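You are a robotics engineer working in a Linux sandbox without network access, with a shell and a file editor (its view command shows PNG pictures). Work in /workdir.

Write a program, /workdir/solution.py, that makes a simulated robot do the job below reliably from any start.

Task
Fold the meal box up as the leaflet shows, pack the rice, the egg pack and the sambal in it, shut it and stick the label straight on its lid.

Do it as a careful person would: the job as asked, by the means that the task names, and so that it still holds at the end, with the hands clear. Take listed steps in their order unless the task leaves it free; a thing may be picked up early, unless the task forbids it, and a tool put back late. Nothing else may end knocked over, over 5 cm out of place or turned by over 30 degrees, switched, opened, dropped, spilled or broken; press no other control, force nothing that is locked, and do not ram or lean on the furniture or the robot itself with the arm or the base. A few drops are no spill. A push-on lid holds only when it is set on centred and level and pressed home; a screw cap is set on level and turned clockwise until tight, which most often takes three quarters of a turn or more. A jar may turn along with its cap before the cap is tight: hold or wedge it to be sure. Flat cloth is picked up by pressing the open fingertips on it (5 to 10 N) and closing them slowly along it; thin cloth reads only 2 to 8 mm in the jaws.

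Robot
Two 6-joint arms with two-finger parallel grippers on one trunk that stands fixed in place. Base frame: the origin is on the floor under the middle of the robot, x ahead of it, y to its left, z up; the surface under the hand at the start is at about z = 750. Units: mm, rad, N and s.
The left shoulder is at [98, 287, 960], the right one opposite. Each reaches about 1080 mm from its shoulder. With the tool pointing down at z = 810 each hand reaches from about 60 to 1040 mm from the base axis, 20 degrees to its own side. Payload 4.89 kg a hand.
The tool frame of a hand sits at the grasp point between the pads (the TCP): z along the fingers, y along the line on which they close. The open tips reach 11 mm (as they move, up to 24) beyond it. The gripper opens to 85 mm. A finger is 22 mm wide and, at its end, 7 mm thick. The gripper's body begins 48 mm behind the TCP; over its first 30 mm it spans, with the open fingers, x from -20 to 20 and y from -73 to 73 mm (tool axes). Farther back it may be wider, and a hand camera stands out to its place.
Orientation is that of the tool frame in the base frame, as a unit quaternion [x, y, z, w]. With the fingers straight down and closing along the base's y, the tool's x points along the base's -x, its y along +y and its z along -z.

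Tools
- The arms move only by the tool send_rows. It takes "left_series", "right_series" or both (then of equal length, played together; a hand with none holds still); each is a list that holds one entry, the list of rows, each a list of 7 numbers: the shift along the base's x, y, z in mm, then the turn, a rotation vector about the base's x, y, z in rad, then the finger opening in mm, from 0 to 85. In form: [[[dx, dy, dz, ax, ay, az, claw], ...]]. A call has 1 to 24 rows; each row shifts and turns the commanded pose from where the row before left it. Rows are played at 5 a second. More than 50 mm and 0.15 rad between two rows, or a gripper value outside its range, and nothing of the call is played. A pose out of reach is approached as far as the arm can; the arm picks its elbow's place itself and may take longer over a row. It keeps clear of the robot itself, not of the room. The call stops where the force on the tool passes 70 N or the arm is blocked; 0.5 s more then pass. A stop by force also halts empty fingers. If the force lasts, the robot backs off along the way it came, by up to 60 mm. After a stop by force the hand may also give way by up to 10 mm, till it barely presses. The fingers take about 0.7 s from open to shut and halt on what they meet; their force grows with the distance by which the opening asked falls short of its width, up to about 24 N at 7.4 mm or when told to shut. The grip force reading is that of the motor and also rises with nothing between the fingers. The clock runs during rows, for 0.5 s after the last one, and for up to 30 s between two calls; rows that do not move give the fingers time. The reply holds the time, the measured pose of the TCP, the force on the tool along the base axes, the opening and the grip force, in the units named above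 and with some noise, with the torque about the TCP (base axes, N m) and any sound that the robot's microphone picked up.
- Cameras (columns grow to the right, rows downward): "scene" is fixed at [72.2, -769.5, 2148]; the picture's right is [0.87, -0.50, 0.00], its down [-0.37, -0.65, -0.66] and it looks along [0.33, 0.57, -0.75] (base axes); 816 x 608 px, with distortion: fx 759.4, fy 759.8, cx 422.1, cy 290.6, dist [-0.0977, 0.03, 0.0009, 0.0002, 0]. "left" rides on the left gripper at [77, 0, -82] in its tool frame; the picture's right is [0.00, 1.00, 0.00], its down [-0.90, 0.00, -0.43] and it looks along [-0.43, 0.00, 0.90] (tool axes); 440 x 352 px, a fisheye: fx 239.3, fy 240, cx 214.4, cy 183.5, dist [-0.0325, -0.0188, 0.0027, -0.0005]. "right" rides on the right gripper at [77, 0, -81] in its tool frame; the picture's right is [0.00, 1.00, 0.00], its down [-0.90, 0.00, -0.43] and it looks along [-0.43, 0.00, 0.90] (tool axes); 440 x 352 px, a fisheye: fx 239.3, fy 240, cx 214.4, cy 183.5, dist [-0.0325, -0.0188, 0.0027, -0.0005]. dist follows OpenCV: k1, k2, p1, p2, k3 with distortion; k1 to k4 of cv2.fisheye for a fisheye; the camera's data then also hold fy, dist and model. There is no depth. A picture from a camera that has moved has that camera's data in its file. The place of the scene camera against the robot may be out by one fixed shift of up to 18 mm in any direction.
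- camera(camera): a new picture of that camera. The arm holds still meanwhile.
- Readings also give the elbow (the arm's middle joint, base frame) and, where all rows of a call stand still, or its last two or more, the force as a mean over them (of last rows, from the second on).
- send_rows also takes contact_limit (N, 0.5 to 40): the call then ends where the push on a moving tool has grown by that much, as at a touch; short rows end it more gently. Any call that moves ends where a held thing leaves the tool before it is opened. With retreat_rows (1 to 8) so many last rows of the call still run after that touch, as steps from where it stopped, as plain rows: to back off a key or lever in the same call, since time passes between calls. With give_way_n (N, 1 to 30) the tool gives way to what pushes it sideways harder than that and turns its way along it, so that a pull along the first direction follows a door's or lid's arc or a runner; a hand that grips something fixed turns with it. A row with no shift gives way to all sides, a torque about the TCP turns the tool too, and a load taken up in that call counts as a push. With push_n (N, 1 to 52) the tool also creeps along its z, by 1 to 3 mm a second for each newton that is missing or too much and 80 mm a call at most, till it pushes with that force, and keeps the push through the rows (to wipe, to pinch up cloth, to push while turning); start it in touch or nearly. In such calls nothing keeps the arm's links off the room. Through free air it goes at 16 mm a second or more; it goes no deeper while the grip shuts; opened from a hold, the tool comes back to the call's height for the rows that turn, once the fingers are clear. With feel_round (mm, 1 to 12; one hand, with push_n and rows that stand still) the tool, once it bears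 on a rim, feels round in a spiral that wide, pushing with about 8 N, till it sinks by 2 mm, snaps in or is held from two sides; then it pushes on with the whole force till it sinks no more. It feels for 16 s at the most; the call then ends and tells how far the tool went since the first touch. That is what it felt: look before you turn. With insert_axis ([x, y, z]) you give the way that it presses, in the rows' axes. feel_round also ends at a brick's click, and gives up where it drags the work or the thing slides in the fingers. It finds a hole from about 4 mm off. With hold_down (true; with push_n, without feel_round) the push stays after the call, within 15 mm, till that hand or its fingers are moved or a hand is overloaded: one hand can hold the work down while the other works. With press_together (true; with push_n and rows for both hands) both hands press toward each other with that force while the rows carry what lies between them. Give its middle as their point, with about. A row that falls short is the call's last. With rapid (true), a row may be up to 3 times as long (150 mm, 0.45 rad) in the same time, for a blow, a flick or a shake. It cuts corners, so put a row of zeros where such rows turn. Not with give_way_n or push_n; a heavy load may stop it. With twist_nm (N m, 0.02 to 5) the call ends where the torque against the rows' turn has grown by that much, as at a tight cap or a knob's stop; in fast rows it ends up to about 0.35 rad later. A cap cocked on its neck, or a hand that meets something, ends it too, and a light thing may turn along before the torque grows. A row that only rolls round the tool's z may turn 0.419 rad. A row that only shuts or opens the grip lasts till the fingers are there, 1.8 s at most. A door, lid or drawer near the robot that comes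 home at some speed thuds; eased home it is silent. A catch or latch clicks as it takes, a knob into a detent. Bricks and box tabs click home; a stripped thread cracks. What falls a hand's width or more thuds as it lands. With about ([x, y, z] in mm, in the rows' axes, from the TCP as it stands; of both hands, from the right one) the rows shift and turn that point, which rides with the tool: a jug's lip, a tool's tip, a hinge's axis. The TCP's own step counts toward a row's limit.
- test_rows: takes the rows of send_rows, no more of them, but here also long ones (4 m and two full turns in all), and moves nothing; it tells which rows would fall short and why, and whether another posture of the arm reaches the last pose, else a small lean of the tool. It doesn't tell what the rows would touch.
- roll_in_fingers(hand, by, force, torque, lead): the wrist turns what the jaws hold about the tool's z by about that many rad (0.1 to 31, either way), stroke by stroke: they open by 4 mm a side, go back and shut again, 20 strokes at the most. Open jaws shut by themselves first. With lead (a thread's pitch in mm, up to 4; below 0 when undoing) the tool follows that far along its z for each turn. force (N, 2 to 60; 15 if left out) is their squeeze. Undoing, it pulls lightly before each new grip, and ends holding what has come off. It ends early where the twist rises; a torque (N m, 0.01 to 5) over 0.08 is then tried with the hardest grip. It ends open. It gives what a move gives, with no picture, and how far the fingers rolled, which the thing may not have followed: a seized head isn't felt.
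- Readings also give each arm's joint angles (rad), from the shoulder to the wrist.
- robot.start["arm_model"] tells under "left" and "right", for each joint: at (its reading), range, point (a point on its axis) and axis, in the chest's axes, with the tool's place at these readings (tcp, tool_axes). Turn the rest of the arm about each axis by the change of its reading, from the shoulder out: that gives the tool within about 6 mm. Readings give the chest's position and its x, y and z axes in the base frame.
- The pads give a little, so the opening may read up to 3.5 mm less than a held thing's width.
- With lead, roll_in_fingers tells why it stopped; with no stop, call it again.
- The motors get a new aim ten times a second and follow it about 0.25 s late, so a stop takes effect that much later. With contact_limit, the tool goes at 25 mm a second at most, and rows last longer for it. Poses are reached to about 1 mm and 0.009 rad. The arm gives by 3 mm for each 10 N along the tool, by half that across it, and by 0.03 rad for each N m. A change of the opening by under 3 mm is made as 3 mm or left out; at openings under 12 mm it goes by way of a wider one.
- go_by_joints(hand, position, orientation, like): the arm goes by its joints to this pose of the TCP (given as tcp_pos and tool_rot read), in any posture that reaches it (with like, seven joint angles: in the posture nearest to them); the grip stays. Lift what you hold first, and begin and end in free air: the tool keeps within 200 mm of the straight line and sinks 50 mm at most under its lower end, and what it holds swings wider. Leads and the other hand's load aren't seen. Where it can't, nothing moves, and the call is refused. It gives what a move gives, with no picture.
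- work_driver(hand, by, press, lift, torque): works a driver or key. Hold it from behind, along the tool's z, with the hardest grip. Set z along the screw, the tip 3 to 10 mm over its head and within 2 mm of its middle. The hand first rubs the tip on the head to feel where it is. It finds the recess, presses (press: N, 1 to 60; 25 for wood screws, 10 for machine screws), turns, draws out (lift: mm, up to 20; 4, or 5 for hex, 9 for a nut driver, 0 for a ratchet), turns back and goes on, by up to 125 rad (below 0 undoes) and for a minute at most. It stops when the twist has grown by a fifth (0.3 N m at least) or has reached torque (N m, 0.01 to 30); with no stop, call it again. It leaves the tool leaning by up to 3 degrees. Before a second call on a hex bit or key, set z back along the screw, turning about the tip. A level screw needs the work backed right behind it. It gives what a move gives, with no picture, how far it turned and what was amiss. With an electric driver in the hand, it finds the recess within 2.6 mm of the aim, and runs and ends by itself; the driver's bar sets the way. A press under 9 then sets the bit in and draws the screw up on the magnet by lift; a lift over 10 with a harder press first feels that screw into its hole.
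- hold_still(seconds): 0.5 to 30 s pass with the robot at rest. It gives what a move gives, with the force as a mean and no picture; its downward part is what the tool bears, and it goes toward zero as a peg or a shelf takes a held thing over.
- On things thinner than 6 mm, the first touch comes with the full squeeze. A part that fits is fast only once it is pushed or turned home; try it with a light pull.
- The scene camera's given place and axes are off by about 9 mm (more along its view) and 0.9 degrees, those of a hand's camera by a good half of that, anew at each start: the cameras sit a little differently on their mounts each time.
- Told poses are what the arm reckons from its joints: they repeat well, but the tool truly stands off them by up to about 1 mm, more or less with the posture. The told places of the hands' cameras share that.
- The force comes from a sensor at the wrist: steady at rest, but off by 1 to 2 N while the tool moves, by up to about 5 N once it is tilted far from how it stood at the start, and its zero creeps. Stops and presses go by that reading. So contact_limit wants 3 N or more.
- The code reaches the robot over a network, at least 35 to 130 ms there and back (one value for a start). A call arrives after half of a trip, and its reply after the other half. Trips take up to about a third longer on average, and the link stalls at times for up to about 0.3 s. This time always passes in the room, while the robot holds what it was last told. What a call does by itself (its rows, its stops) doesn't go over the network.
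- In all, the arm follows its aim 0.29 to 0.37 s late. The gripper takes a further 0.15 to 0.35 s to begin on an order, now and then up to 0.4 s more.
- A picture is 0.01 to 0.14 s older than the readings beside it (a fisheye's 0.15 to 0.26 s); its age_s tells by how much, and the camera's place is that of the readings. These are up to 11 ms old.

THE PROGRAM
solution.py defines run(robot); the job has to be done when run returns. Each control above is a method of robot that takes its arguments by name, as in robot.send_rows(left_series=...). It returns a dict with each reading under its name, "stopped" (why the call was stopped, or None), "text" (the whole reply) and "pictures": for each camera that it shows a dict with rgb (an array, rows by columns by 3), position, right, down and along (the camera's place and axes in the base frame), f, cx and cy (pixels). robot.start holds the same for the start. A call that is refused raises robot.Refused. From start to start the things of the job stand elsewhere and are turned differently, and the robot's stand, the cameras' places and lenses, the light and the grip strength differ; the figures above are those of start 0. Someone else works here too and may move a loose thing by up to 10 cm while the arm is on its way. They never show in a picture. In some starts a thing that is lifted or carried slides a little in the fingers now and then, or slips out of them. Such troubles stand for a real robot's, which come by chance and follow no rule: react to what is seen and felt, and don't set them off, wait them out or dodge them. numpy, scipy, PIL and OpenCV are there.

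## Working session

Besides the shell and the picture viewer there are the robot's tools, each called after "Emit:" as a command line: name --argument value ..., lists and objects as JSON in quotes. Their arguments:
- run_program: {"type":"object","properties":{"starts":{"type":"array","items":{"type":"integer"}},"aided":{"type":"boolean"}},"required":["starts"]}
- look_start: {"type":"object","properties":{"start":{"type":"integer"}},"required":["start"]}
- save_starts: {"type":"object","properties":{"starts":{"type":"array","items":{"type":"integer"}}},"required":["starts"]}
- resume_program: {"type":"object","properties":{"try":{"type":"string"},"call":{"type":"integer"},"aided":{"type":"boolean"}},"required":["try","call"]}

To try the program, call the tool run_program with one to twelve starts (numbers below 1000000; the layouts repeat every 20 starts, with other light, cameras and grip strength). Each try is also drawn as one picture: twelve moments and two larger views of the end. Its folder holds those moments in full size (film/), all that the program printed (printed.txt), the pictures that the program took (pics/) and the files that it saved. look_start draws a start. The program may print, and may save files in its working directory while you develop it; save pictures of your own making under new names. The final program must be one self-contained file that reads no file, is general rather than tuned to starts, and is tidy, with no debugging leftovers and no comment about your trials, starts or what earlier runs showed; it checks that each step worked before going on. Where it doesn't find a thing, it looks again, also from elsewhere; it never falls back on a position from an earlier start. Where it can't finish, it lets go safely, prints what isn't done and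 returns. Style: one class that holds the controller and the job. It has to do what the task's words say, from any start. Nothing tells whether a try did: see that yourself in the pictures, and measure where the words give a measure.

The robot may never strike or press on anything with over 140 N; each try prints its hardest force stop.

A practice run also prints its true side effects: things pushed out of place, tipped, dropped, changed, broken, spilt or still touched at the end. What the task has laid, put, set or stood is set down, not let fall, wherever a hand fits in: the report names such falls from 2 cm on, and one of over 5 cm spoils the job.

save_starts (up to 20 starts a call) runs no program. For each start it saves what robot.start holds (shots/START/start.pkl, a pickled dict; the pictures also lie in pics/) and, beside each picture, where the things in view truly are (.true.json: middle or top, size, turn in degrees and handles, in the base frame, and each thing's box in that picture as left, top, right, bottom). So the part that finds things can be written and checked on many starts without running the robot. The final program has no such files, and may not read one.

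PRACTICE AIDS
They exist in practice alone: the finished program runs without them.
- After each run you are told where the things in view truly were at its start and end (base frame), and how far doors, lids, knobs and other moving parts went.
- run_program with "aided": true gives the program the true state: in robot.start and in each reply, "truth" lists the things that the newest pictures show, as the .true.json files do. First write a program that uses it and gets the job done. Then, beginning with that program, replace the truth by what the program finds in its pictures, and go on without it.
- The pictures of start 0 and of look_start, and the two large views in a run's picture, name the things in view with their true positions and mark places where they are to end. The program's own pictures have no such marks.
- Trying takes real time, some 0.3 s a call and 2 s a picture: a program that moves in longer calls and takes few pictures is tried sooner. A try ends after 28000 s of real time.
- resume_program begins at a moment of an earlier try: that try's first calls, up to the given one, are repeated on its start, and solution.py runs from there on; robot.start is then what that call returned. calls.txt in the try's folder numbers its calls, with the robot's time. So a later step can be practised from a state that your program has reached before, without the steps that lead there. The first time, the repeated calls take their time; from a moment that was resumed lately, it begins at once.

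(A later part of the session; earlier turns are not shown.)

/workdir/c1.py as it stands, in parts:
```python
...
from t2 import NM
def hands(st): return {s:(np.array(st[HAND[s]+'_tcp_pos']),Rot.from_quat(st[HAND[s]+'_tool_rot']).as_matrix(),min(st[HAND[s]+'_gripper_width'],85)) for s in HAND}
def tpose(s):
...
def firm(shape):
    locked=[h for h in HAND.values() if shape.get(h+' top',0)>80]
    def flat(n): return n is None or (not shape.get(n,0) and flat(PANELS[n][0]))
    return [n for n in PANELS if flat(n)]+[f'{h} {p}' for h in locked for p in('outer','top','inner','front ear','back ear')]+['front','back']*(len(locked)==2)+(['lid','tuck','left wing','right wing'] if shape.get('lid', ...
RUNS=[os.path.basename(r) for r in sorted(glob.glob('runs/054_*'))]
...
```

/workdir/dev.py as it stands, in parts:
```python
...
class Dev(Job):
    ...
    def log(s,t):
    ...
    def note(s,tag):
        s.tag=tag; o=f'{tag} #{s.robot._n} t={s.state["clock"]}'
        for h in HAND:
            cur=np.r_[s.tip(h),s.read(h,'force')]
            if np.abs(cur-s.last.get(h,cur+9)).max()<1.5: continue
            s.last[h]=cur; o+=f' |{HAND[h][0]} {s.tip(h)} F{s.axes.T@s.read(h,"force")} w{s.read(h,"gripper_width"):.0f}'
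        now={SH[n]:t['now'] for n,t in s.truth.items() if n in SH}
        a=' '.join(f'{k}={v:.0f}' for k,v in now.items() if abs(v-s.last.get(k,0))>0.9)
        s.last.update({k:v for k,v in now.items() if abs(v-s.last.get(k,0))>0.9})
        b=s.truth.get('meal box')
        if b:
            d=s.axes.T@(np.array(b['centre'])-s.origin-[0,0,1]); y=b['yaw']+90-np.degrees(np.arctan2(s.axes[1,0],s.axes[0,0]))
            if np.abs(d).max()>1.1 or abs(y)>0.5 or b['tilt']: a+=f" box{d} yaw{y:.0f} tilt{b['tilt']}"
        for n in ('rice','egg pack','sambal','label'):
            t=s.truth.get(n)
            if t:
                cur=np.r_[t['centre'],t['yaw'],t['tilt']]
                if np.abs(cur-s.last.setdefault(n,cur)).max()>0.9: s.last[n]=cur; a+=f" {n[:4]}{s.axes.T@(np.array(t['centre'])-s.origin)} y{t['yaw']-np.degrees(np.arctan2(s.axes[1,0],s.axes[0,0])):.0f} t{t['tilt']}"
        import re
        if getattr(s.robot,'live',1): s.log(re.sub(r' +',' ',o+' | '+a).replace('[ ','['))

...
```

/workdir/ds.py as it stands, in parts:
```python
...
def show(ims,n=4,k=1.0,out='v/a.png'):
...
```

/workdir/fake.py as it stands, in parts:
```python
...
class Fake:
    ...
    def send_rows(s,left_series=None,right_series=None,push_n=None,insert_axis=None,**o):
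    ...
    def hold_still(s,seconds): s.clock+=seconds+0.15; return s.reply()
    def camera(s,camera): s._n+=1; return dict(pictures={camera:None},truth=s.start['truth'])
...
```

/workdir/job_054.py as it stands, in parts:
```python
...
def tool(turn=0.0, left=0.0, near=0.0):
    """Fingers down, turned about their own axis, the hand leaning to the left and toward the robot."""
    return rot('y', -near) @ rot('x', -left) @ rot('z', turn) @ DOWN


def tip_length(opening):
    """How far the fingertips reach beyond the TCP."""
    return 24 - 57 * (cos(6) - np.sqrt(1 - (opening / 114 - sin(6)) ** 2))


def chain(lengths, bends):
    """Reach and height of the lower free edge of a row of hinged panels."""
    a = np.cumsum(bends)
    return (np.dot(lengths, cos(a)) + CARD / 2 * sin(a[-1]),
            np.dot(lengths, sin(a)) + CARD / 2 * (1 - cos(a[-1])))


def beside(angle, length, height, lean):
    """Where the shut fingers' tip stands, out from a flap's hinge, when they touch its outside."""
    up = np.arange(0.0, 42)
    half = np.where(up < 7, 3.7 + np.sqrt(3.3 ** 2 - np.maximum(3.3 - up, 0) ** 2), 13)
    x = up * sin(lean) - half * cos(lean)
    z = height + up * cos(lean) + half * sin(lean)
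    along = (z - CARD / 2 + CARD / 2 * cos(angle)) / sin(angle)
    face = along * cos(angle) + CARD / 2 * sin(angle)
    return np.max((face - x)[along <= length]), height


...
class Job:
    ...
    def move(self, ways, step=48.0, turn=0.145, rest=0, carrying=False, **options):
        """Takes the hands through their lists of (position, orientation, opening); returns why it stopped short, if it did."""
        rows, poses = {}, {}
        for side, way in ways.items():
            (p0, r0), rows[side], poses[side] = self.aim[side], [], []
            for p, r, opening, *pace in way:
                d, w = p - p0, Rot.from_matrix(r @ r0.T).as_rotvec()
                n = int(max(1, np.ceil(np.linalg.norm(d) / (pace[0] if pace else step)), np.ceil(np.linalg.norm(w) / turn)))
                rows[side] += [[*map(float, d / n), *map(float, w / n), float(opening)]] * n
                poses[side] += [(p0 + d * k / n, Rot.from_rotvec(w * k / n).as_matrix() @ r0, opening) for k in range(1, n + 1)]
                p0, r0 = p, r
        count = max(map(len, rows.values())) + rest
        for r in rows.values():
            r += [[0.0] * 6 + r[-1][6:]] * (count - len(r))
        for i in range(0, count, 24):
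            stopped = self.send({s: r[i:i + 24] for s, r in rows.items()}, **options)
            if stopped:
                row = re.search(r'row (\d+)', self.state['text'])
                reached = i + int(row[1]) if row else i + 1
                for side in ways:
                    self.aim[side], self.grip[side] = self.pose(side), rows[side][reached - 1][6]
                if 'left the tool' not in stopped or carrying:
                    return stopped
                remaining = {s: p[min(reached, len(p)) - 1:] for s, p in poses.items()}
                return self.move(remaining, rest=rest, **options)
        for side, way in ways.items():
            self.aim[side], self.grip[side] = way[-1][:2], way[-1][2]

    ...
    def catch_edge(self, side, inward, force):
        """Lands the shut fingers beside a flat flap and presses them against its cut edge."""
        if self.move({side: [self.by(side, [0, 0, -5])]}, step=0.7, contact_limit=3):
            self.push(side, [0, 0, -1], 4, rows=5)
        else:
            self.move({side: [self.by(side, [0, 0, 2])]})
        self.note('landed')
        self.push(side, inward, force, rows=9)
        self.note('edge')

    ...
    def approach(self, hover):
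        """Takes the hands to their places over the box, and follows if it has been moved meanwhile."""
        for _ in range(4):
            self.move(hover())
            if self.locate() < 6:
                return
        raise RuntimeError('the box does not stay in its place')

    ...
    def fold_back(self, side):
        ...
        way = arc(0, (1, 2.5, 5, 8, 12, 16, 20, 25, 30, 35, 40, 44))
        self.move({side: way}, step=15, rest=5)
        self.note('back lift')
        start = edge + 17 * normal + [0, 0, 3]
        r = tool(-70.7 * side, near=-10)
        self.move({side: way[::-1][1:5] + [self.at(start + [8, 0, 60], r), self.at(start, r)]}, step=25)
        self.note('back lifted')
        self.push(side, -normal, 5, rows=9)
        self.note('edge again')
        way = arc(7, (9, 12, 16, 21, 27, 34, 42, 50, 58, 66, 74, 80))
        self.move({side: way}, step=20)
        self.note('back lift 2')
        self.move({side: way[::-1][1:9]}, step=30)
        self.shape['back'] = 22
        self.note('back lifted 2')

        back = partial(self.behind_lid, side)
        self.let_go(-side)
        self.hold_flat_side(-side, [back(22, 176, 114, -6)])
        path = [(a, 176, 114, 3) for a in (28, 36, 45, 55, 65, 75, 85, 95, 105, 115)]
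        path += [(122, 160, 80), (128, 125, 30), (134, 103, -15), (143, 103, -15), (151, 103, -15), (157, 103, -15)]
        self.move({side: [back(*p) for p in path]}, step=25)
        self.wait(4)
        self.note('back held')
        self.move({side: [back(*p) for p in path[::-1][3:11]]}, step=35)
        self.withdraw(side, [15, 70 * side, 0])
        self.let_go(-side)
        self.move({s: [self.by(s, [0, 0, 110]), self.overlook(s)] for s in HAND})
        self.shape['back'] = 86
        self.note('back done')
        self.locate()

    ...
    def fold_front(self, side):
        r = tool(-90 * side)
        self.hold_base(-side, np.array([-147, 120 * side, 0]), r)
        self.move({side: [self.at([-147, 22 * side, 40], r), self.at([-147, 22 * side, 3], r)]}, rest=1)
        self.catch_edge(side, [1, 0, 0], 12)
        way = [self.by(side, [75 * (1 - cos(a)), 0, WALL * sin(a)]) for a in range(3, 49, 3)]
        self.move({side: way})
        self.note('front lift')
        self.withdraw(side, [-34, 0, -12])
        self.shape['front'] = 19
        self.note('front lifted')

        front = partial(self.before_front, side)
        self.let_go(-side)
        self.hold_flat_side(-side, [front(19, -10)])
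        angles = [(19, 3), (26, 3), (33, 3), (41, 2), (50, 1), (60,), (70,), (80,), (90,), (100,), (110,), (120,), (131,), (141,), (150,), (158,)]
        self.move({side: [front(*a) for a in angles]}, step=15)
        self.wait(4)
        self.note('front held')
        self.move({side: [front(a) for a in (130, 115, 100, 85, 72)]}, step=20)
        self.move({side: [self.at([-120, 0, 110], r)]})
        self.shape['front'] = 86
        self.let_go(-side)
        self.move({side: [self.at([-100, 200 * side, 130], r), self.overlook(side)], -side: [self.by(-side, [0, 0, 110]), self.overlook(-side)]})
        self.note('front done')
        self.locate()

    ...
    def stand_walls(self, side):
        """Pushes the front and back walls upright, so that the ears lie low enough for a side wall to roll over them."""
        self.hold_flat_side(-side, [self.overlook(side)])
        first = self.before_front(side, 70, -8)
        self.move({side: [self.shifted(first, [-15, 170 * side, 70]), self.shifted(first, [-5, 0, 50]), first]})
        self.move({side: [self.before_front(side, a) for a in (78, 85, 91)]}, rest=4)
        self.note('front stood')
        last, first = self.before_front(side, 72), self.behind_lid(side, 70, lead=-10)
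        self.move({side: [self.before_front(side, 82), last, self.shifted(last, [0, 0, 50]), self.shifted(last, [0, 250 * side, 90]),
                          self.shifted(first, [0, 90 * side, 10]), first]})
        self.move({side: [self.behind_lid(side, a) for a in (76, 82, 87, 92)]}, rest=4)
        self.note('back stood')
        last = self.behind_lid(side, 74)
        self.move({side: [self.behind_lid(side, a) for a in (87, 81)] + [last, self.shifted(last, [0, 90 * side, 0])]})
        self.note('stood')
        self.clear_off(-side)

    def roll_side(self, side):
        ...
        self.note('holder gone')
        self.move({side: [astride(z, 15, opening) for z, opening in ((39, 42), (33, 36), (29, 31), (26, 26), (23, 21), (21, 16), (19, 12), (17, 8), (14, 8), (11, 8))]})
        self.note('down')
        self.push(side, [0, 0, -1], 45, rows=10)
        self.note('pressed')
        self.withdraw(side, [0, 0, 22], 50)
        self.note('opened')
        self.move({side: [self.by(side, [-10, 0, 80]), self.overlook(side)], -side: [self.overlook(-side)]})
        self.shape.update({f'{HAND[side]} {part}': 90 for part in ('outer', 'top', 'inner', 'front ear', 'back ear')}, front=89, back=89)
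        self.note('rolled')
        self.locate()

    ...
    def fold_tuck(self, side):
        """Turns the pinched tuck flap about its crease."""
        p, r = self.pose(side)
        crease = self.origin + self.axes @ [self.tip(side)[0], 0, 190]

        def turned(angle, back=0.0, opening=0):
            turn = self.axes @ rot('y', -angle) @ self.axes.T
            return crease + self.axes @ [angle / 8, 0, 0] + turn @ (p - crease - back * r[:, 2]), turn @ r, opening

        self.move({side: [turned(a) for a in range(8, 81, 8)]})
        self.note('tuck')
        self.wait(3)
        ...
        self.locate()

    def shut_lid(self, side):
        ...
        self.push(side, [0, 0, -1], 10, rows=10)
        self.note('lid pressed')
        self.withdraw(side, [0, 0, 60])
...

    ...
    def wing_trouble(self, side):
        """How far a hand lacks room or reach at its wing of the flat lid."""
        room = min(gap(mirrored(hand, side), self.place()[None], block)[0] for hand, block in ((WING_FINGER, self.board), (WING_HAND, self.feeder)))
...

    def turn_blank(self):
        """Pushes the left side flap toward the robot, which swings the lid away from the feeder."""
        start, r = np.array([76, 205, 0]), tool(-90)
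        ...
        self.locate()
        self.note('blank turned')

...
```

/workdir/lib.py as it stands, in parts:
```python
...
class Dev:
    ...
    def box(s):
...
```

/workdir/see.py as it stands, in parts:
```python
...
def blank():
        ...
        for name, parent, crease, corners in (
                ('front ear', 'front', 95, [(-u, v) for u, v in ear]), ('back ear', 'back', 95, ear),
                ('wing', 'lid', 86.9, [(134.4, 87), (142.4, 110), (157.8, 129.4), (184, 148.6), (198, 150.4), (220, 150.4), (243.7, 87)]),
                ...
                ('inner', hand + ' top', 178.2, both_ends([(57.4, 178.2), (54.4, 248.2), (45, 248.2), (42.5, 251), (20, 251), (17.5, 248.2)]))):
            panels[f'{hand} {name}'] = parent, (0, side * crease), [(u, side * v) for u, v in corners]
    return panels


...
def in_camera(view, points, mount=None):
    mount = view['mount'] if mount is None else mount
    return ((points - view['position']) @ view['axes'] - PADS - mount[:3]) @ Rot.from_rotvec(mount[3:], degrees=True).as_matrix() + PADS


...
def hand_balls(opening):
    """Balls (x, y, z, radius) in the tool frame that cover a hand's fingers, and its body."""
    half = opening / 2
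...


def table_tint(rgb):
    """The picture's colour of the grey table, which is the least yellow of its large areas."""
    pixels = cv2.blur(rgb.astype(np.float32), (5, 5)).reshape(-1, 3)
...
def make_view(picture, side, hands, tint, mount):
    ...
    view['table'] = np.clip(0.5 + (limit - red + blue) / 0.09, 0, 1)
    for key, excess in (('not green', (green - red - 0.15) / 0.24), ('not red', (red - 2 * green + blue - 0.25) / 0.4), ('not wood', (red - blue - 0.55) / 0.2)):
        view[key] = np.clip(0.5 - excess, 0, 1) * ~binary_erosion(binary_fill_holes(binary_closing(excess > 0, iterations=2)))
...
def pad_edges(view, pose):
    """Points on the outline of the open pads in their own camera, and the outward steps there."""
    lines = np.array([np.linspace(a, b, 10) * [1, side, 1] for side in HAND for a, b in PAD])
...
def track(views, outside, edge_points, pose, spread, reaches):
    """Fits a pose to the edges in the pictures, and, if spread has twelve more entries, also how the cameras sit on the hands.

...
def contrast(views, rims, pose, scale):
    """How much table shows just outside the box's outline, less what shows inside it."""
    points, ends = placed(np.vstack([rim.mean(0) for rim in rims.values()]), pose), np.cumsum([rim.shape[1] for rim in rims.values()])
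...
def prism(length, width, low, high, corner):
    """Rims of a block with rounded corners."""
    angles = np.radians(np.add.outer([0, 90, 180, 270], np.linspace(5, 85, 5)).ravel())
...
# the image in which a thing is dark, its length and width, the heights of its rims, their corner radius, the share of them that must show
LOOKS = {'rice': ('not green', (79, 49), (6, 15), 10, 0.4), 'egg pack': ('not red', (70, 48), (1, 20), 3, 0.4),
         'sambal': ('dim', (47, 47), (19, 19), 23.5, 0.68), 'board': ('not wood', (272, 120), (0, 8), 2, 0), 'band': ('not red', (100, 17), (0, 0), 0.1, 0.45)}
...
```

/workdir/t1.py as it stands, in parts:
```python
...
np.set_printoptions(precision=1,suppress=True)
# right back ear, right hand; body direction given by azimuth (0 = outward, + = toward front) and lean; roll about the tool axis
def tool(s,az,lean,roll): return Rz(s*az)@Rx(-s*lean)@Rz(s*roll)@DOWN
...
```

```bash
cd /workdir && diff job_054.py job.py; for n in 0 3 18 16 19 11 6 9 13; do echo == $n; grep -E '^(landed|edge|back lift|front lift|side lift|ear held|ear done|front stood|back stood|stood|held)' runs/054_start$n/log.txt | sed -E 's/ t=[0-9.]+//; s/ w[0-9]+//g' | cut -c1-150 | head -0; done
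```

```text
76a77,86
> def arm_span(side, tip, left, near, poses):
>     """Distance from the shoulder to the wrist, with the fingertip at a point of the box, for each pose x, y, turn of the box."""
>     fingers, turn = tool(0, left, near)[:, 2], np.exp(1j * np.radians(poses[:, 2] * side))
>     wrist = np.array(tip) - 266 * fingers
>     flat = poses[:, 0] + 1j * side * poses[:, 1] + turn * complex(*wrist[:2]) - complex(*SHOULDER)
>     ahead = np.sqrt(np.maximum(abs(flat) ** 2 - 134 ** 2, 1))
>     lean = (turn * complex(*fingers[:2]) * (ahead - 134j) / flat).real
>     return abs(ahead + 1j * (wrist[2] - 210) + 100 * (fingers[2] - 1j * lean) / np.hypot(lean, fingers[2]))
> 
> 
83,84c93,94
< EAR_HAND = [(128, 125), (132, 240), (118, 262), (37, 278), (-10, 265), (-130, 220), (-130, 125)]
< EAR_KNUCKLE = [(128, 125), (130, 255), (100, 278), (20, 280), (0, 250), (0, 125)]
---
> EAR_HAND = [(118, 135), (150, 238), (116, 275), (60, 275), (-205, 208), (-130, 125)]
> EAR_KNUCKLE = [(122, 135), (114, 258), (25, 256), (-118, 190), (-114, 135)]
86c96,97
< EAR_WRISTS = [(-187, 250), (-10, 365)]
---
> EAR_POSES = [((105, 139, 14), 47, 0), ((25, 133, 40), 52, 0), ((-112, 142, 90), 26, 16), ((-106, 140, 45), 28, 19)]
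> HOLDER = [(-66, 205), (-66, 256), (66, 256), (66, 205)]
87a99,102
> # working hand, its outline, the other hand's outline, and its poses (fingertip, lean sideways, lean toward the robot) nearest to the shoulder
> STAGES = {'right ears': (RIGHT, EAR_HAND, FLAT_SIDE, EAR_POSES), 'left ears': (LEFT, EAR_KNUCKLE, HOLDER, EAR_POSES),
>           'left side': (LEFT, EDGE_FINGER, BODY, [((0, 255, 8), 22, 0)]), 'right side': (RIGHT, SIDE_HAND, BODY, [((0, 255, 8), 22, 0)]),
>           'packing': (RIGHT, EDGE_FINGER, BODY, [((-80, 56, 110), 0, 54)])}
130a146,147
>             if Rot.from_matrix(way[0][1] @ r0.T).magnitude() > 2.3:
>                 way = [((p0 + way[0][0]) / 2, DOWN, way[0][2])] + way
175c192
<         if self.move({side: [self.by(side, [0, 0, -5])]}, step=0.7, contact_limit=3):
---
>         if self.move({side: [self.by(side, [0, 0, -7.5])]}, step=0.7, contact_limit=3):
178c195
<             self.move({side: [self.by(side, [0, 0, 2])]})
---
>             self.move({side: [self.by(side, [0, 0, 3])]})
272,276c289,290
<     def best_place(self, lying, needs, wrists):
<         """A place for the box within easy reach where it and the hands keep off the board and the feeder.
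< 
<         lying: the box's own outline; needs: (weight, outline, block) for each thing to keep apart;
<         wrists: (weight, side) for each arm that must not come too near its shoulder at the ears."""
---
>     def best_place(self, stage):
>         """The way to a place for the box where the given stage, and if possible the later ones, can be done."""
283,287c297,308
<         for weight, side in wrists:
<             shoulder = (np.multiply(SHOULDER, [1, side]), 0, (0, 0))
<             cost += weight * (np.maximum(310 - gap(np.array(EAR_WRISTS) * [1, side], poses, shoulder), 0) / 8) ** 2
<         for weight, points, block in needs + [(1, lying, self.board), (1, lying, self.feeder)]:
<             cost += weight * (np.maximum(24 - gap(points, poses, block), 0) / 3) ** 2
---
>         blocks = {LEFT: self.board, RIGHT: self.feeder}
> 
>         def crowding(points, block):
>             return (np.maximum(24 - gap(points, poses, block), 0) / 3) ** 2
> 
>         for name in list(STAGES)[list(STAGES).index(stage):]:
>             side, hand, holder, tight = STAGES[name]
>             cramp = (np.maximum(195 - np.min([arm_span(side, *pose, poses) for pose in tight], 0), 0) / 5) ** 2
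>             cost += (1 if name == stage else 0.03) * (cramp + crowding(mirrored(hand, side), blocks[side]) + crowding(mirrored(holder, -side), blocks[-side]))
>         flat = {'right side': (RIGHT,), 'packing': ()}.get(stage, (LEFT, RIGHT))
>         lying = np.vstack([outline(BODY)] + [mirrored(FLAT_SIDE, s) for s in flat])
>         cost += crowding(lying, self.board) + crowding(lying, self.feeder_foot)
289,292c310,318
<             way = np.linspace(here, poses[i], 12)
<             gaps = [gap(lying, way, block) for block in (self.board, self.feeder)]
<             if all(g.min() >= min(g[0], 15) - 2 for g in gaps):
<                 return None if i == 0 else poses[i]
---
>             if i == 0:
>                 return []
>             for detour in (0, 30, 60, 90):
>                 half = (here + poses[i]) / 2
>                 half[0] = max(half[0] - detour, self.first_x - 25)
>                 way = np.vstack([np.linspace(here, half, 7), np.linspace(half, poses[i], 7)])
>                 gaps = [gap(lying, way, block) for block in (self.board, self.feeder_foot)]
>                 if all(g.min() >= min(g[0], 15) - 2 for g in gaps):
>                     return [half, poses[i]]
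294c320
<     def slide_box(self, place):
---
>     def slide_box(self, places):
296c322
<         if place is None:
---
>         if not places:
305,310c331,335
<         p, r = self.aim[side]
<         origin, axes = np.array([*place[:2], self.origin[2]]), rot('z', place[2])
<         turn = axes @ self.axes.T
<         old = self.origin, self.axes
<         self.origin, self.axes = origin, axes
<         self.move({side: [(origin + turn @ (p - old[0]), turn @ r, 0)], -side: [self.overlook(-side)]}, step=15, turn=0.06, rest=1)
---
>         way = []
>         for x, y, turn in places:
>             self.origin, self.axes = np.array([x, y, self.origin[2]]), rot('z', turn)
>             way.append(self.at([79, 0, 228], r, 85)[:2] + (0,))
>         self.move({side: way, -side: [self.overlook(-side)]}, step=15, turn=0.06, rest=1)
317,325c342
<         """Slides the box to where the given stage, and if possible the later ones, can be done."""
<         stages = {'right ears': (mirrored(EAR_HAND, RIGHT), self.feeder), 'left ears': (mirrored(EAR_KNUCKLE, LEFT), self.board),
<                   'left side': (mirrored(EDGE_FINGER, LEFT), self.board), 'right side': (mirrored(SIDE_HAND, RIGHT), self.feeder),
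<                   'packing': (mirrored(EDGE_FINGER, RIGHT), self.feeder)}
<         weights = {name: 1 if name == stage else 0.03 for name in list(stages)[list(stages).index(stage):]}
<         flat = {'right side': (RIGHT,), 'packing': ()}.get(stage, (LEFT, RIGHT))
<         lying = np.vstack([outline(BODY)] + [mirrored(FLAT_SIDE, s) for s in flat])
<         self.slide_box(self.best_place(lying, [(w, *stages[name]) for name, w in weights.items()],
<                                        [(weights.get(HAND[s] + ' ears', 0), s) for s in HAND]))
---
>         self.slide_box(self.best_place(stage))
368c385,387
<         shifted = self.shifted
---
>         def clear(point, left, near=0.0):
>             return self.at(np.multiply(point, [1, side, 1]), tool(0, left=left * side, near=near))
> 
370,371c389,390
<         for end in (1, -1):
<             self.move({side: [shifted(ear(end, 0, 25), [0, (25 + 20 * end) * side, 110])]})
---
>         for end, hover, low in ((1, ([108, 185, 110], 25), ([106, 172, 32], 36)), (-1, ([-112, 142, 90], 26, 16), ([-106, 140, 45], 28, 19))):
>             self.move({side: [clear(*hover)]})
373,374c392
<             first = ear(end, 0, 25)
<             self.move({side: [shifted(first, [0, 10 * side, 30 if end > 0 else 70]), first]})
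---
>             self.move({side: [clear(*low), ear(end, 0, 27 + 5 * end)]})
380c398
<             self.move({side: [ear(end, a) for a in (130, 110, 90)] + [last, shifted(last, [-10, 35 * side, 40]), shifted(last, [-15, 45 * side, 100])]}, step=30)
---
>             self.move({side: [ear(end, a) for a in (130, 110, 90)] + [last, self.shifted(last, [-5 * end, 18 * side, 25]), clear([-25, 150, 100], 26, 5)]}, step=30)
457c475,477
<         self.push(side, [0, 0, -1], 45, rows=10)
---
>         self.push(side, [0, 0, -1], 52, rows=13)
>         if 'click' not in self.state['text']:
>             self.move({side: [self.by(side, [0, 0, -3.5])]}, step=0.7, rest=6)
618c638
<         self.move({RIGHT: [pinch(55, 30, (-22, 0, 35))]})
---
>         self.move({RIGHT: [pinch(62, 36, (-20, 0, 35))]})
620c640
<         self.move({RIGHT: [pinch(55, 30, (-22, 0, -16)), (*pinch(55, 30, (-2, 0, -16)), 7), (*pinch(55, 30), 5)]}, rest=1)
---
>         self.move({RIGHT: [pinch(62, 36, (-20, 0, -16)), (*pinch(62, 36, (-2.5, 0, -16)), 7), (*pinch(62, 36), 5)]}, rest=1)
622c642
<         self.move({RIGHT: [pinch(55)]}, rest=2)
---
>         self.move({RIGHT: [pinch(62)]}, rest=2)
624c644
<         self.move({RIGHT: [pinch(a) for a in range(60, 91, 5)]}, rest=1, carrying=True)
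---
>         self.move({RIGHT: [pinch(a) for a in range(66, 91, 6)]}, rest=1, carrying=True)
652c672
<         self.move({RIGHT: [self.by(RIGHT, [-25, 0, 25]), self.by(RIGHT, [0, -100, 80]), self.overlook(RIGHT)]})
---
>         self.move({RIGHT: [self.by(RIGHT, [-12, 0, 25]), self.overlook(RIGHT)]})
== 0
== 3
== 18
== 16
== 19
== 11
== 6
== 9
== 13
```

```bash
cd /workdir && for n in 6 11; do echo == $n; awk '/^front done/{p=1} /^rolled over/{if(p)exit} p' runs/054_start$n/log.txt | sed -E 's/ t=[0-9.]+//; s/ w[0-9]+//g' | cut -c1-210; done
```

```text
== 6
front done #92 |l [-10.3 240.1 230.1] F[0. 0.8 -1. ] |r [-9.9 -241. 229.8] F[-0.2 0.8 -0.2] | Rfe=-11 Lfe=-11 box[4.5 0.1 0. ] yaw1 tilt0
side held #96 |l [0.3 227.7 0.8] F[-2.1 1.9 28.8] | F=85
at ear #102 |r [99. -139. 12.2] F[0.4 1.6 1.1] | Rbe=-23
ear held #104 |r [34.2 -67.8 21. ] F[-0.4 1.3 1.1] | Rbe=148 B=78
ear done #105 |r [13. -161.2 117.7] F[0.2 2.5 0.5] | Rbe=84
at ear #109 |r [-98.4 -139.1 12.1] F[0.1 -0.4 1. ] | 
ear held #111 |r [-34.1 -67.5 21.6] F[0.5 1.2 0.4] | Rfe=151 F=78 box[1.3 0.5 1. ] yaw0 tilt0
ear done #112 |r [-44.3 -163.2 117.3] F[-0. 0.9 0.4] | Rfe=86 box[1.3 0.5 1. ] yaw0 tilt0
tuck held #122 |l [-9.8 239.5 230.2] F[0.2 0.6 -1.1] |r [77.9 0. 215.4] F[-0.4 0.2 -0.2] | B=85
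slid #125 |r [-10.6 -239.9 230.1] F[0.2 0.8 -0.5] | box[10.3 -0.2 0. ] yaw0 tilt0
side held #129 |r [-0.1 -228.1 0.6] F[-3.4 2.5 26.8] | B=87
at ear #135 |l [98.3 138.9 11.6] F[1.7 0.7 -1.4] | 
ear held #137 |l [34.8 66.4 21. ] F[1.1 1.5 -1.4] | Lbe=150 B=77
ear done #138 |l [14.8 156.8 92.7] F[1.3 0.3 -2.3] | Lbe=87
at ear #142 | 
ear held #144 |l [81.1 86.2 104.9] F[1.8 1.6 -2.1] | Rin=2 Rtop=2 Rout=6 Lout=-1 B=80 box[1.6 -3.2 21. ] yaw0 tilt9
ear done #145 |l [68.8 181.7 199.9] F[1.5 1.1 -1.9] | Rin=0 Rtop=-0 Rout=-0 Lwing=1 tuck=-1 box[1.2 -1.9 1. ] yaw0 tilt0
side held #151 |l [102.5 266.8 306.8] F[-0. 1.4 -0.2] | B=84
front stood #155 |l [36.3 -21.7 134.4] F[-0.3 1. 0.6] | lid=-1 B=75
back stood #157 |l [177.4 148. 232.1] F[1.1 1.5 0.5] |r [0.9 -227.8 0.6] F[-4.4 3.4 28.6] | 
stood #158 |l [231.4 238.3 224.5] F[0.3 1.2 0.2] | 
     >> ['stopped in row 1 (right hand): the force on the tool passed its limit at 70 N (the readings are from after the stop); the commanded pose is now the measured one']
tuck held #168 |l [104.1 266.1 307.8] F[-0. 1.5 0.7] |r [87.7 -0.6 246.8] F[-0.4 -0.1 -0.2] | tuck=-21 B=84
slid #171 |l [101.1 276.3 307.7] F[0.1 1.5 0.7] |r [-10.2 -239.9 230.5] F[0.2 1. 0.2] | box[-19.8 2.6 0. ] yaw5 tilt0
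held #178 |l [113.6 276.9 210. ] F[0.7 1. -0.4] |r [-2.3 -27.8 3.8] F[-6.9 0.6 29.2] | B=81
landed #183 |l [114.4 276.5 80.5] F[0.3 0.9 -0.5] |r [-2.2 -27.9 3.8] F[-6.3 0.6 27.2] | 
edge #184 |l [113.6 258.6 80.6] F[0.1 0.8 -0.7] | 
side lift #185 |l [113.9 223. 143.2] F[0.5 1.3 -0.6] | 
side lifted #186 |l [114.3 265.5 132.6] F[0.4 0.7 -1. ] | 
== 11
front done #112 |l [-9.6 239.5 229.7] F[0.4 0.3 0.2] |r [-10.6 -240.2 229.8] F[-0.5 -0.7 0.4] | Rfe=-12 Lfe=-12 box[3.2 0.2 0. ] yaw-0 tilt0
side held #116 |l [0.8 227.4 -0.3] F[-4.2 3.3 27.5] | F=85
at ear #122 |r [98.6 -138.3 11. ] F[-0.1 -0.6 1.1] | 
ear held #124 |r [34.2 -66.7 20.5] F[-0.1 -1.1 1.3] | Rbe=148 B=76
ear done #125 |r [12.4 -161.6 116.9] F[0.3 -0.5 0.2] | Rbe=84
at ear #129 |r [-98.9 -139.3 11.2] F[-0.8 0.2 1.1] | 
ear held #131 |r [-34.4 -67.7 20.7] F[0.9 -1.7 0.4] | Rfe=154 F=77 box[2.9 -0.8 1. ] yaw1 tilt0
ear done #132 |r [-44.5 -163.4 116.5] F[-0.2 0.1 0.4] | Rfe=88 box[2.9 -0.8 1. ] yaw1 tilt0
     >> ['stopped in row 2 (left hand): the held thing left the tool; the commanded pose is now the measured one']
tuck held #143 |l [-9.8 240.3 229.4] F[0.5 0.2 0.6] |r [77.9 -0.1 214.3] F[0.2 -0.8 0.1] | B=83
slid #146 |r [-9.8 -240.4 229. ] F[-0.8 -0.5 0.5] | box[-3.9 -0.7 0. ] yaw-0 tilt0
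side held #150 |r [0.2 -228.8 -0.2] F[-2.8 -0.9 27.2] | B=82
at ear #156 |l [100. 138.9 11.4] F[0.7 0.3 1.7] | 
ear held #158 |l [35.8 67.1 20.3] F[-0. 1.2 2. ] | Lbe=150 B=77
ear done #159 |l [13.8 161.7 116.5] F[0.5 0.4 1.4] | Lbe=86
     >> ['stopped in row 3 (left hand): the force on the tool passed its limit at 70 N (the readings are from after the stop); the commanded pose is now the measured one']
at ear #163 |l [-96.2 144.2 50.1] F[-1.4 2.1 3.7] |r [0.7 -229.3 2.6] F[-2.5 0.2 11.1] | box[1.2 -0.8 1. ] yaw-0 tilt0
     >> ['stopped in row 3 (right hand): the held thing left the tool; the commanded pose is now the measured one']
ear held #166 |l [-35.5 68.9 23.8] F[-0.1 -0.1 1.1] |r [1.1 -229.5 3. ] F[-0.2 -0.4 6.5] | Lfe=2 F=88 box[37.1 -8.7 0. ] yaw-8 tilt0
ear done #167 |l [-45.5 164.7 120.2] F[0.3 0.1 0.8] | box[37.1 -8.7 0. ] yaw-8 tilt0
side held #173 |l [-11.7 240.8 233.9] F[-0.4 0.1 0.4] |r [-0.3 -227.9 -0.3] F[-4. -1.5 26.8] | F=86 B=76
front stood #177 |l [-73.8 -49.7 60.6] F[-1. 0.8 -0.7] | F=88
back stood #179 |l [68.1 120.6 158. ] F[-0.1 -0. 0.4] | 
stood #180 |l [121.5 210.1 149.6] F[-0.4 -0.1 -0.1] | 
     >> ['stopped in row 2 (right hand): the held thing left the tool; the commanded pose is now the measured one']
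held #190 |l [-2.1 261.5 133.8] F[-0.4 -0.3 0.4] |r [-3.2 -27.2 4.1] F[-6.1 -3.6 27.9] | F=86 B=87
landed #195 |l [-1.8 261.4 3.7] F[-0.5 0.3 0.3] | 
edge #196 |l [-2.2 230. 4.4] F[-0.5 -0.1 0.1] | 
side lift #197 |l [-1.3 195.3 67.1] F[-0.9 0.3 0.5] | 
side lifted #198 |l [-1.8 237.3 57. ] F[-0.4 -0.3 -0.1] | 
```

```bash
cd /workdir && cp job.py job_055.py && cp see.py see_055.py && cp dev.py dev_055.py && cat > job.py <<'E'
"""Folds a meal box from its flat blank, packs it, shuts it and sticks its label on.

Lengths are in mm and angles in degrees. The pose of a thing is x, y, z and its turn about the vertical.
The box's frame has its origin on the table under the middle of the base, and its axes ahead (toward the lid), left and up.
A target for a hand is a position, an orientation and an opening.
"""
import re
from functools import partial

import cv2
import numpy as np
from scipy.ndimage import binary_closing, binary_erosion, binary_fill_holes, map_coordinates
from scipy.spatial.transform import Rotation as Rot

LEFT, RIGHT = 1, -1
HAND = {LEFT: 'left', RIGHT: 'right'}
DOWN = np.diag([-1.0, 1.0, -1.0])
SHOULDER = (60, 420)
PADS = np.array([0, 30, 113])
PAD_LINES = [[(-10.8, 42.5, -12), (-10.8, 42.5, 5)], [(-6, 42.5, 11.4), (6, 42.5, 11.4)], [(9.5, 44, 10.1), (9.5, 48, 10.1)]]
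LOOKOUTS = [(500, 310, 1080), (430, 190, 1100), (620, 430, 1050)]

TABLE, BOARD, FEEDER, CARD = 750.0, 8.0, 75.0, 2.6
HALF_U, HALF_V, WALL, LID_TOP = 60.4, 98.4, 73.0, 76.0
LABEL_V, BAND = -20.8, 36.5
PINCH, LAY = 17.0, 36.0
# width in the jaws, lean of the hand toward the robot, place in the box (ahead, side)
FOOD = {'rice': (50, 18, 14, LEFT), 'egg pack': (48, 18, 19, RIGHT), 'sambal': (47, 0, -29, 0)}
# image in which the thing is dark, length and width, heights of its rims, their corner radius, share of them that must show
LOOKS = {'rice': ('not green', (79, 49), (6, 15), 10, 0.4), 'egg pack': ('not red', (70, 48), (1, 20), 3, 0.4),
         'sambal': ('dim', (47, 47), (19, 19), 23.5, 0.68), 'label': ('not red', (100, 17), (0, 0), 0.1, 0.45),
         'hanging label': ('not red', (100, 13), (0, 0), 0.1, 0.2)}

# Plan views in the box's frame of what must stay clear of the board and the feeder.
BODY = [(-135, -150), (-135, 150), (95, 150), (95, -150)]
FLAT_SIDE = [(-62, 100), (-62, 251), (62, 251), (62, 100)]
EDGE_FINGER = [(-12, 250), (-12, 276), (12, 276), (12, 250)]
WING_FINGER = [(225, 105), (225, 135), (252, 141), (266, 118)]
WING_HAND = [(200, 90), (200, 135), (322, 165), (333, 135), (310, 90)]
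EAR_HAND = [(118, 135), (150, 238), (116, 275), (60, 275), (-205, 208), (-130, 125)]
EAR_KNUCKLE = [(122, 135), (114, 258), (25, 256), (-118, 190), (-114, 135)]
SIDE_HAND = [(-24, 190), (-22, 338), (22, 338), (24, 190)]
HOLDER = [(-66, 205), (-66, 256), (66, 256), (66, 205)]
EAR_POSES = [((105, 139, 14), 47, 0), ((25, 133, 40), 52, 0), ((-112, 142, 90), 26, 16), ((-106, 140, 45), 28, 19)]
# working hand, its outline, the other hand's outline, its poses nearest to the shoulder (fingertip, lean sideways, lean toward the robot)
STAGES = {'right ears': (RIGHT, EAR_HAND, FLAT_SIDE, EAR_POSES), 'left ears': (LEFT, EAR_KNUCKLE, HOLDER, EAR_POSES),
          'left side': (LEFT, EDGE_FINGER, BODY, [((0, 255, 8), 22, 0)]), 'right side': (RIGHT, SIDE_HAND, BODY, [((0, 255, 8), 22, 0)]),
          'packing': (RIGHT, EDGE_FINGER, BODY, [((-80, 56, 110), 0, 54)])}


# -------------------------------------------------------------------- geometry
def rot(axis, degrees):
    return Rot.from_euler(axis, degrees, degrees=True).as_matrix()


def sin(degrees):
    return np.sin(np.radians(degrees))


def cos(degrees):
    return np.cos(np.radians(degrees))


def placed(points, pose):
    """Points of a thing's frame in the base frame."""
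    c, s = cos(pose[3]), sin(pose[3])
    return points @ np.array([[c, s, 0], [-s, c, 0], [0, 0, 1]]) + pose[:3]


def tool(turn=0.0, left=0.0, near=0.0):
    """Fingers down, turned about their own axis, the hand leaning to the left and toward the robot."""
    return rot('y', -near) @ rot('x', -left) @ rot('z', turn) @ DOWN


def tip_length(opening):
    """How far the fingertips reach beyond the TCP."""
    return 24 - 57 * (cos(6) - np.sqrt(1 - (opening / 114 - sin(6)) ** 2))


def finger_reach(direction, orientation):
    """How far the shut fingers' end stands out from their tip in a direction."""
    x, y, z = direction @ orientation
    return max(7 * abs(x) + 7 * abs(y) - 4 * z + 4 * np.hypot(x, z), 11 * abs(x) + 13 * abs(y) - 7 * z)


def chain(lengths, bends):
    """Reach and height of the lower free edge of a row of hinged panels."""
    a = np.cumsum(bends)
    return np.dot(lengths, cos(a)) + CARD / 2 * sin(a[-1]), np.dot(lengths, sin(a)) + CARD / 2 * (1 - cos(a[-1]))


def beside(angle, length, height, lean):
    """Where the shut fingers' tip stands, out from a flap's hinge, when they touch its outside."""
    up = np.arange(0.0, 42)
    half = np.where(up < 7, 3.7 + np.sqrt(3.3 ** 2 - np.maximum(3.3 - up, 0) ** 2), 13)
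    x = up * sin(lean) - half * cos(lean)
    z = height + up * cos(lean) + half * sin(lean)
    along = (z - CARD / 2 + CARD / 2 * cos(angle)) / sin(angle)
    face = along * cos(angle) + CARD / 2 * sin(angle)
    return np.max((face - x)[along <= length]), height


def outline(corners, spacing=15.0, side=LEFT):
    """Points along a closed polygon, mirrored for the right side."""
    corners = np.array(corners, float) * [1, side]
    return np.vstack([np.linspace(a, b, int(np.linalg.norm(b - a) / spacing) + 1, endpoint=False)
                      for a, b in zip(corners, np.roll(corners, -1, 0))])


def gap(points, poses, block):
    """Least distance from points of the box's plan to a rectangle (pose, half sizes), for each pose of the box."""
    middle, half = block
    z = np.exp(1j * np.radians(poses[:, 3:])) * (points @ [1, 1j]) + (poses[:, :2] - middle[:2]) @ [[1], [1j]]
    z = z * np.exp(-1j * np.radians(middle[3]))
    x, y = np.abs(z.real) - half[0], np.abs(z.imag) - half[1]
    return (np.hypot(np.maximum(x, 0), np.maximum(y, 0)) + np.minimum(np.maximum(x, y), 0)).min(1)


def arm_span(side, tip, left, near, poses):
    """Distance from the shoulder to the wrist, with the fingertip at a point of the box, for each pose of the box."""
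    fingers, turn = tool(0, left, near)[:, 2], np.exp(1j * np.radians(poses[:, 3] * side))
    wrist = np.array(tip) - 266 * fingers
    flat = poses[:, 0] + 1j * side * poses[:, 1] + turn * complex(*wrist[:2]) - complex(*SHOULDER)
    ahead = np.sqrt(np.maximum(abs(flat) ** 2 - 134 ** 2, 1))
    lean = (turn * complex(*fingers[:2]) * (ahead - 134j) / flat).real
    return abs(ahead + 1j * (wrist[2] - 210) + 100 * (fingers[2] - 1j * lean) / np.hypot(lean, fingers[2]))


# -------------------------------------------------------------------- the blank
def blank():
    """The blank's panels as they lie flat: parent, foot of the crease, outline."""
    def both_sides(corners):
        return corners + [(u, -v) for u, v in corners[::-1]]

    def both_ends(corners):
        return corners + [(-u, v) for u, v in corners[::-1]]

    panels = {'base': (None, None, both_sides([(-HALF_U, HALF_V), (HALF_U, HALF_V)])),
              'front': ('base', (-HALF_U, 0), both_sides([(-122, 4), (-126, 10), (-133.2, 13), (-133.2, 95), (-HALF_U, 95)])),
              'back': ('base', (HALF_U, 0), both_sides([(HALF_U, 95), (133.5, 95)])),
              'lid': ('back', (133.5, 0), both_sides([(133.5, 87), (251, 87)])),
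              'tuck': ('lid', (251, 0), both_sides([(251, 82), (299, 82), (311, 76.5), (317, 62)]))}
    ear = [(63, 95), (130.8, 95), (128.7, 127), (115.7, 150.4), (63, 150.4)]
    for side, hand in HAND.items():
        for name, parent, crease, corners in (
                ('front ear', 'front', 95, [(-u, v) for u, v in ear]), ('back ear', 'back', 95, ear),
                ('wing', 'lid', 86.9, [(134.4, 87), (142.4, 110), (157.8, 129.4), (184, 148.6), (198, 150.4), (220, 150.4), (243.7, 87)]),
                ('outer', 'base', HALF_V, both_ends([(61.6, HALF_V), (61.6, 171.3)])),
                ('top', hand + ' outer', 171.3, both_ends([(57.7, 171.3), (57.7, 178.2)])),
                ('inner', hand + ' top', 178.2, both_ends([(57.4, 178.2), (54.4, 248.2), (45, 248.2), (42.5, 251), (20, 251), (17.5, 248.2)]))):
            panels[f'{hand} {name}'] = parent, (0, side * crease), [(u, side * v) for u, v in corners]
    return panels


PANELS = blank()


def fold(shape, spacing):
    """Points along the rim of each panel, on both faces, in the box's frame; shape holds the creases' angles."""
    frames, rims = {}, {}
    for name, (parent, crease, corners) in PANELS.items():
        r, t = frames.get(parent, (np.eye(3), np.array([0, 0, CARD / 2])))
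        if parent:
            foot = np.array([*crease, 0.0])
            turn = Rot.from_rotvec(np.cross(np.sign(foot), [0, 0, shape.get(name, 0)]), degrees=True).as_matrix()
            r, t = r @ turn, t + r @ (foot - turn @ foot)
        frames[name] = r, t
        rim = outline(corners, spacing) @ r[:, :2].T + t
        rims[name] = np.array([rim - CARD / 2 * r[:, 2], rim + CARD / 2 * r[:, 2]])
    return rims


def firm(shape):
    """The panels whose place is sure, as they lie flat or are locked."""
    def flat(name):
        return name is None or (not shape.get(name) and flat(PANELS[name][0]))

    locked = [hand for hand in HAND.values() if shape.get(hand + ' outer', 0) > 80]
    return ([name for name in PANELS if flat(name)]
            + [f'{hand} {part}' for hand in locked for part in ('outer', 'top', 'inner', 'front ear', 'back ear')]
            + ['front', 'back'] * (len(locked) == 2) + ['lid', 'tuck', 'left wing', 'right wing'] * (shape.get('lid', 0) > 85))


def prism(length, width, low, high, corner):
    """Rims of a block with rounded corners."""
    angles = np.add.outer([0, 90, 180, 270], np.linspace(5, 85, 5)).ravel()
    ring = np.stack([cos(angles), sin(angles)], 1)
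    rim = outline(corner * ring + np.sign(ring) * [length / 2 - corner, width / 2 - corner], 5)
    return {'block': np.array([np.insert(rim, 2, z, axis=1) for z in (low, high)])}


# -------------------------------------------------------------------- pictures
def project(view, points, mount=None):
    """Pixels of points; mount is the camera's shift, and its turn about the pads, from its told place."""
    mount = view['mount'] if mount is None else mount
    p = ((points - view['position']) @ view['axes'] - PADS - mount[:3]) @ Rot.from_rotvec(mount[3:], degrees=True).as_matrix() + PADS
    radius = np.hypot(p[..., :1], p[..., 1:2]) + 1e-9
    angle = np.arctan2(radius, p[..., 2:])
    bent = angle * (1 + np.polyval([*view['dist'][::-1], 0], np.minimum(angle, 1.2) ** 2))
    return p[..., :2] / radius * bent * [view['f'], view['fy']] + [view['cx'], view['cy']]


def sample(image, pixels):
    return map_coordinates(image, [pixels[..., 1], pixels[..., 0]], order=1, output=float)


def paint(view, polygons, scale=1):
    mask = np.zeros(np.array(view['free'].shape) // scale, np.uint8)
    for pixels in polygons:
        cv2.fillPoly(mask, [np.int32(((pixels + 0.5) / scale - 0.5) * 16)], 1, shift=4)
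    return mask


def hand_balls(opening):
    """Balls (x, y, z, radius) in the tool frame that cover a hand's fingers, and its body."""
    half = opening / 2
    knots = np.array([(half + 5, 8, 13), (half + 7, 40, 15), (half + 17, 55, 20), (np.interp(opening, [0, 85], [38, 52]), 88, 27)])
    finger = np.vstack([np.linspace(a, b, 6) for a, b in zip(knots, knots[1:])])
    fingers = [(0, side * y, tip_length(opening) - up, radius) for side in HAND for y, up, radius in finger]
    body = [(0, 0, -z, 48) for z in range(95, 300, 30)] + [(80, 0, -100, 34)]
    return np.array(fingers + [(0, y, -72, 24) for y in (-20, 0, 20)]), np.array(body)


def table_tint(rgb):
    """The picture's colour of the grey table, which is the least yellow of its large areas."""
    pixels = cv2.blur(rgb.astype(np.float32), (5, 5)).reshape(-1, 3)
    pixels = pixels[(pixels.min(1) > 70) & (pixels.max(1) < 230)]
    warmth = np.log(pixels[:, 0] / pixels[:, 2])
    counts, bins = np.histogram(warmth, np.arange(-0.4, 0.6, 0.02))
    first = np.argmax(counts > 0.25 * counts.max())
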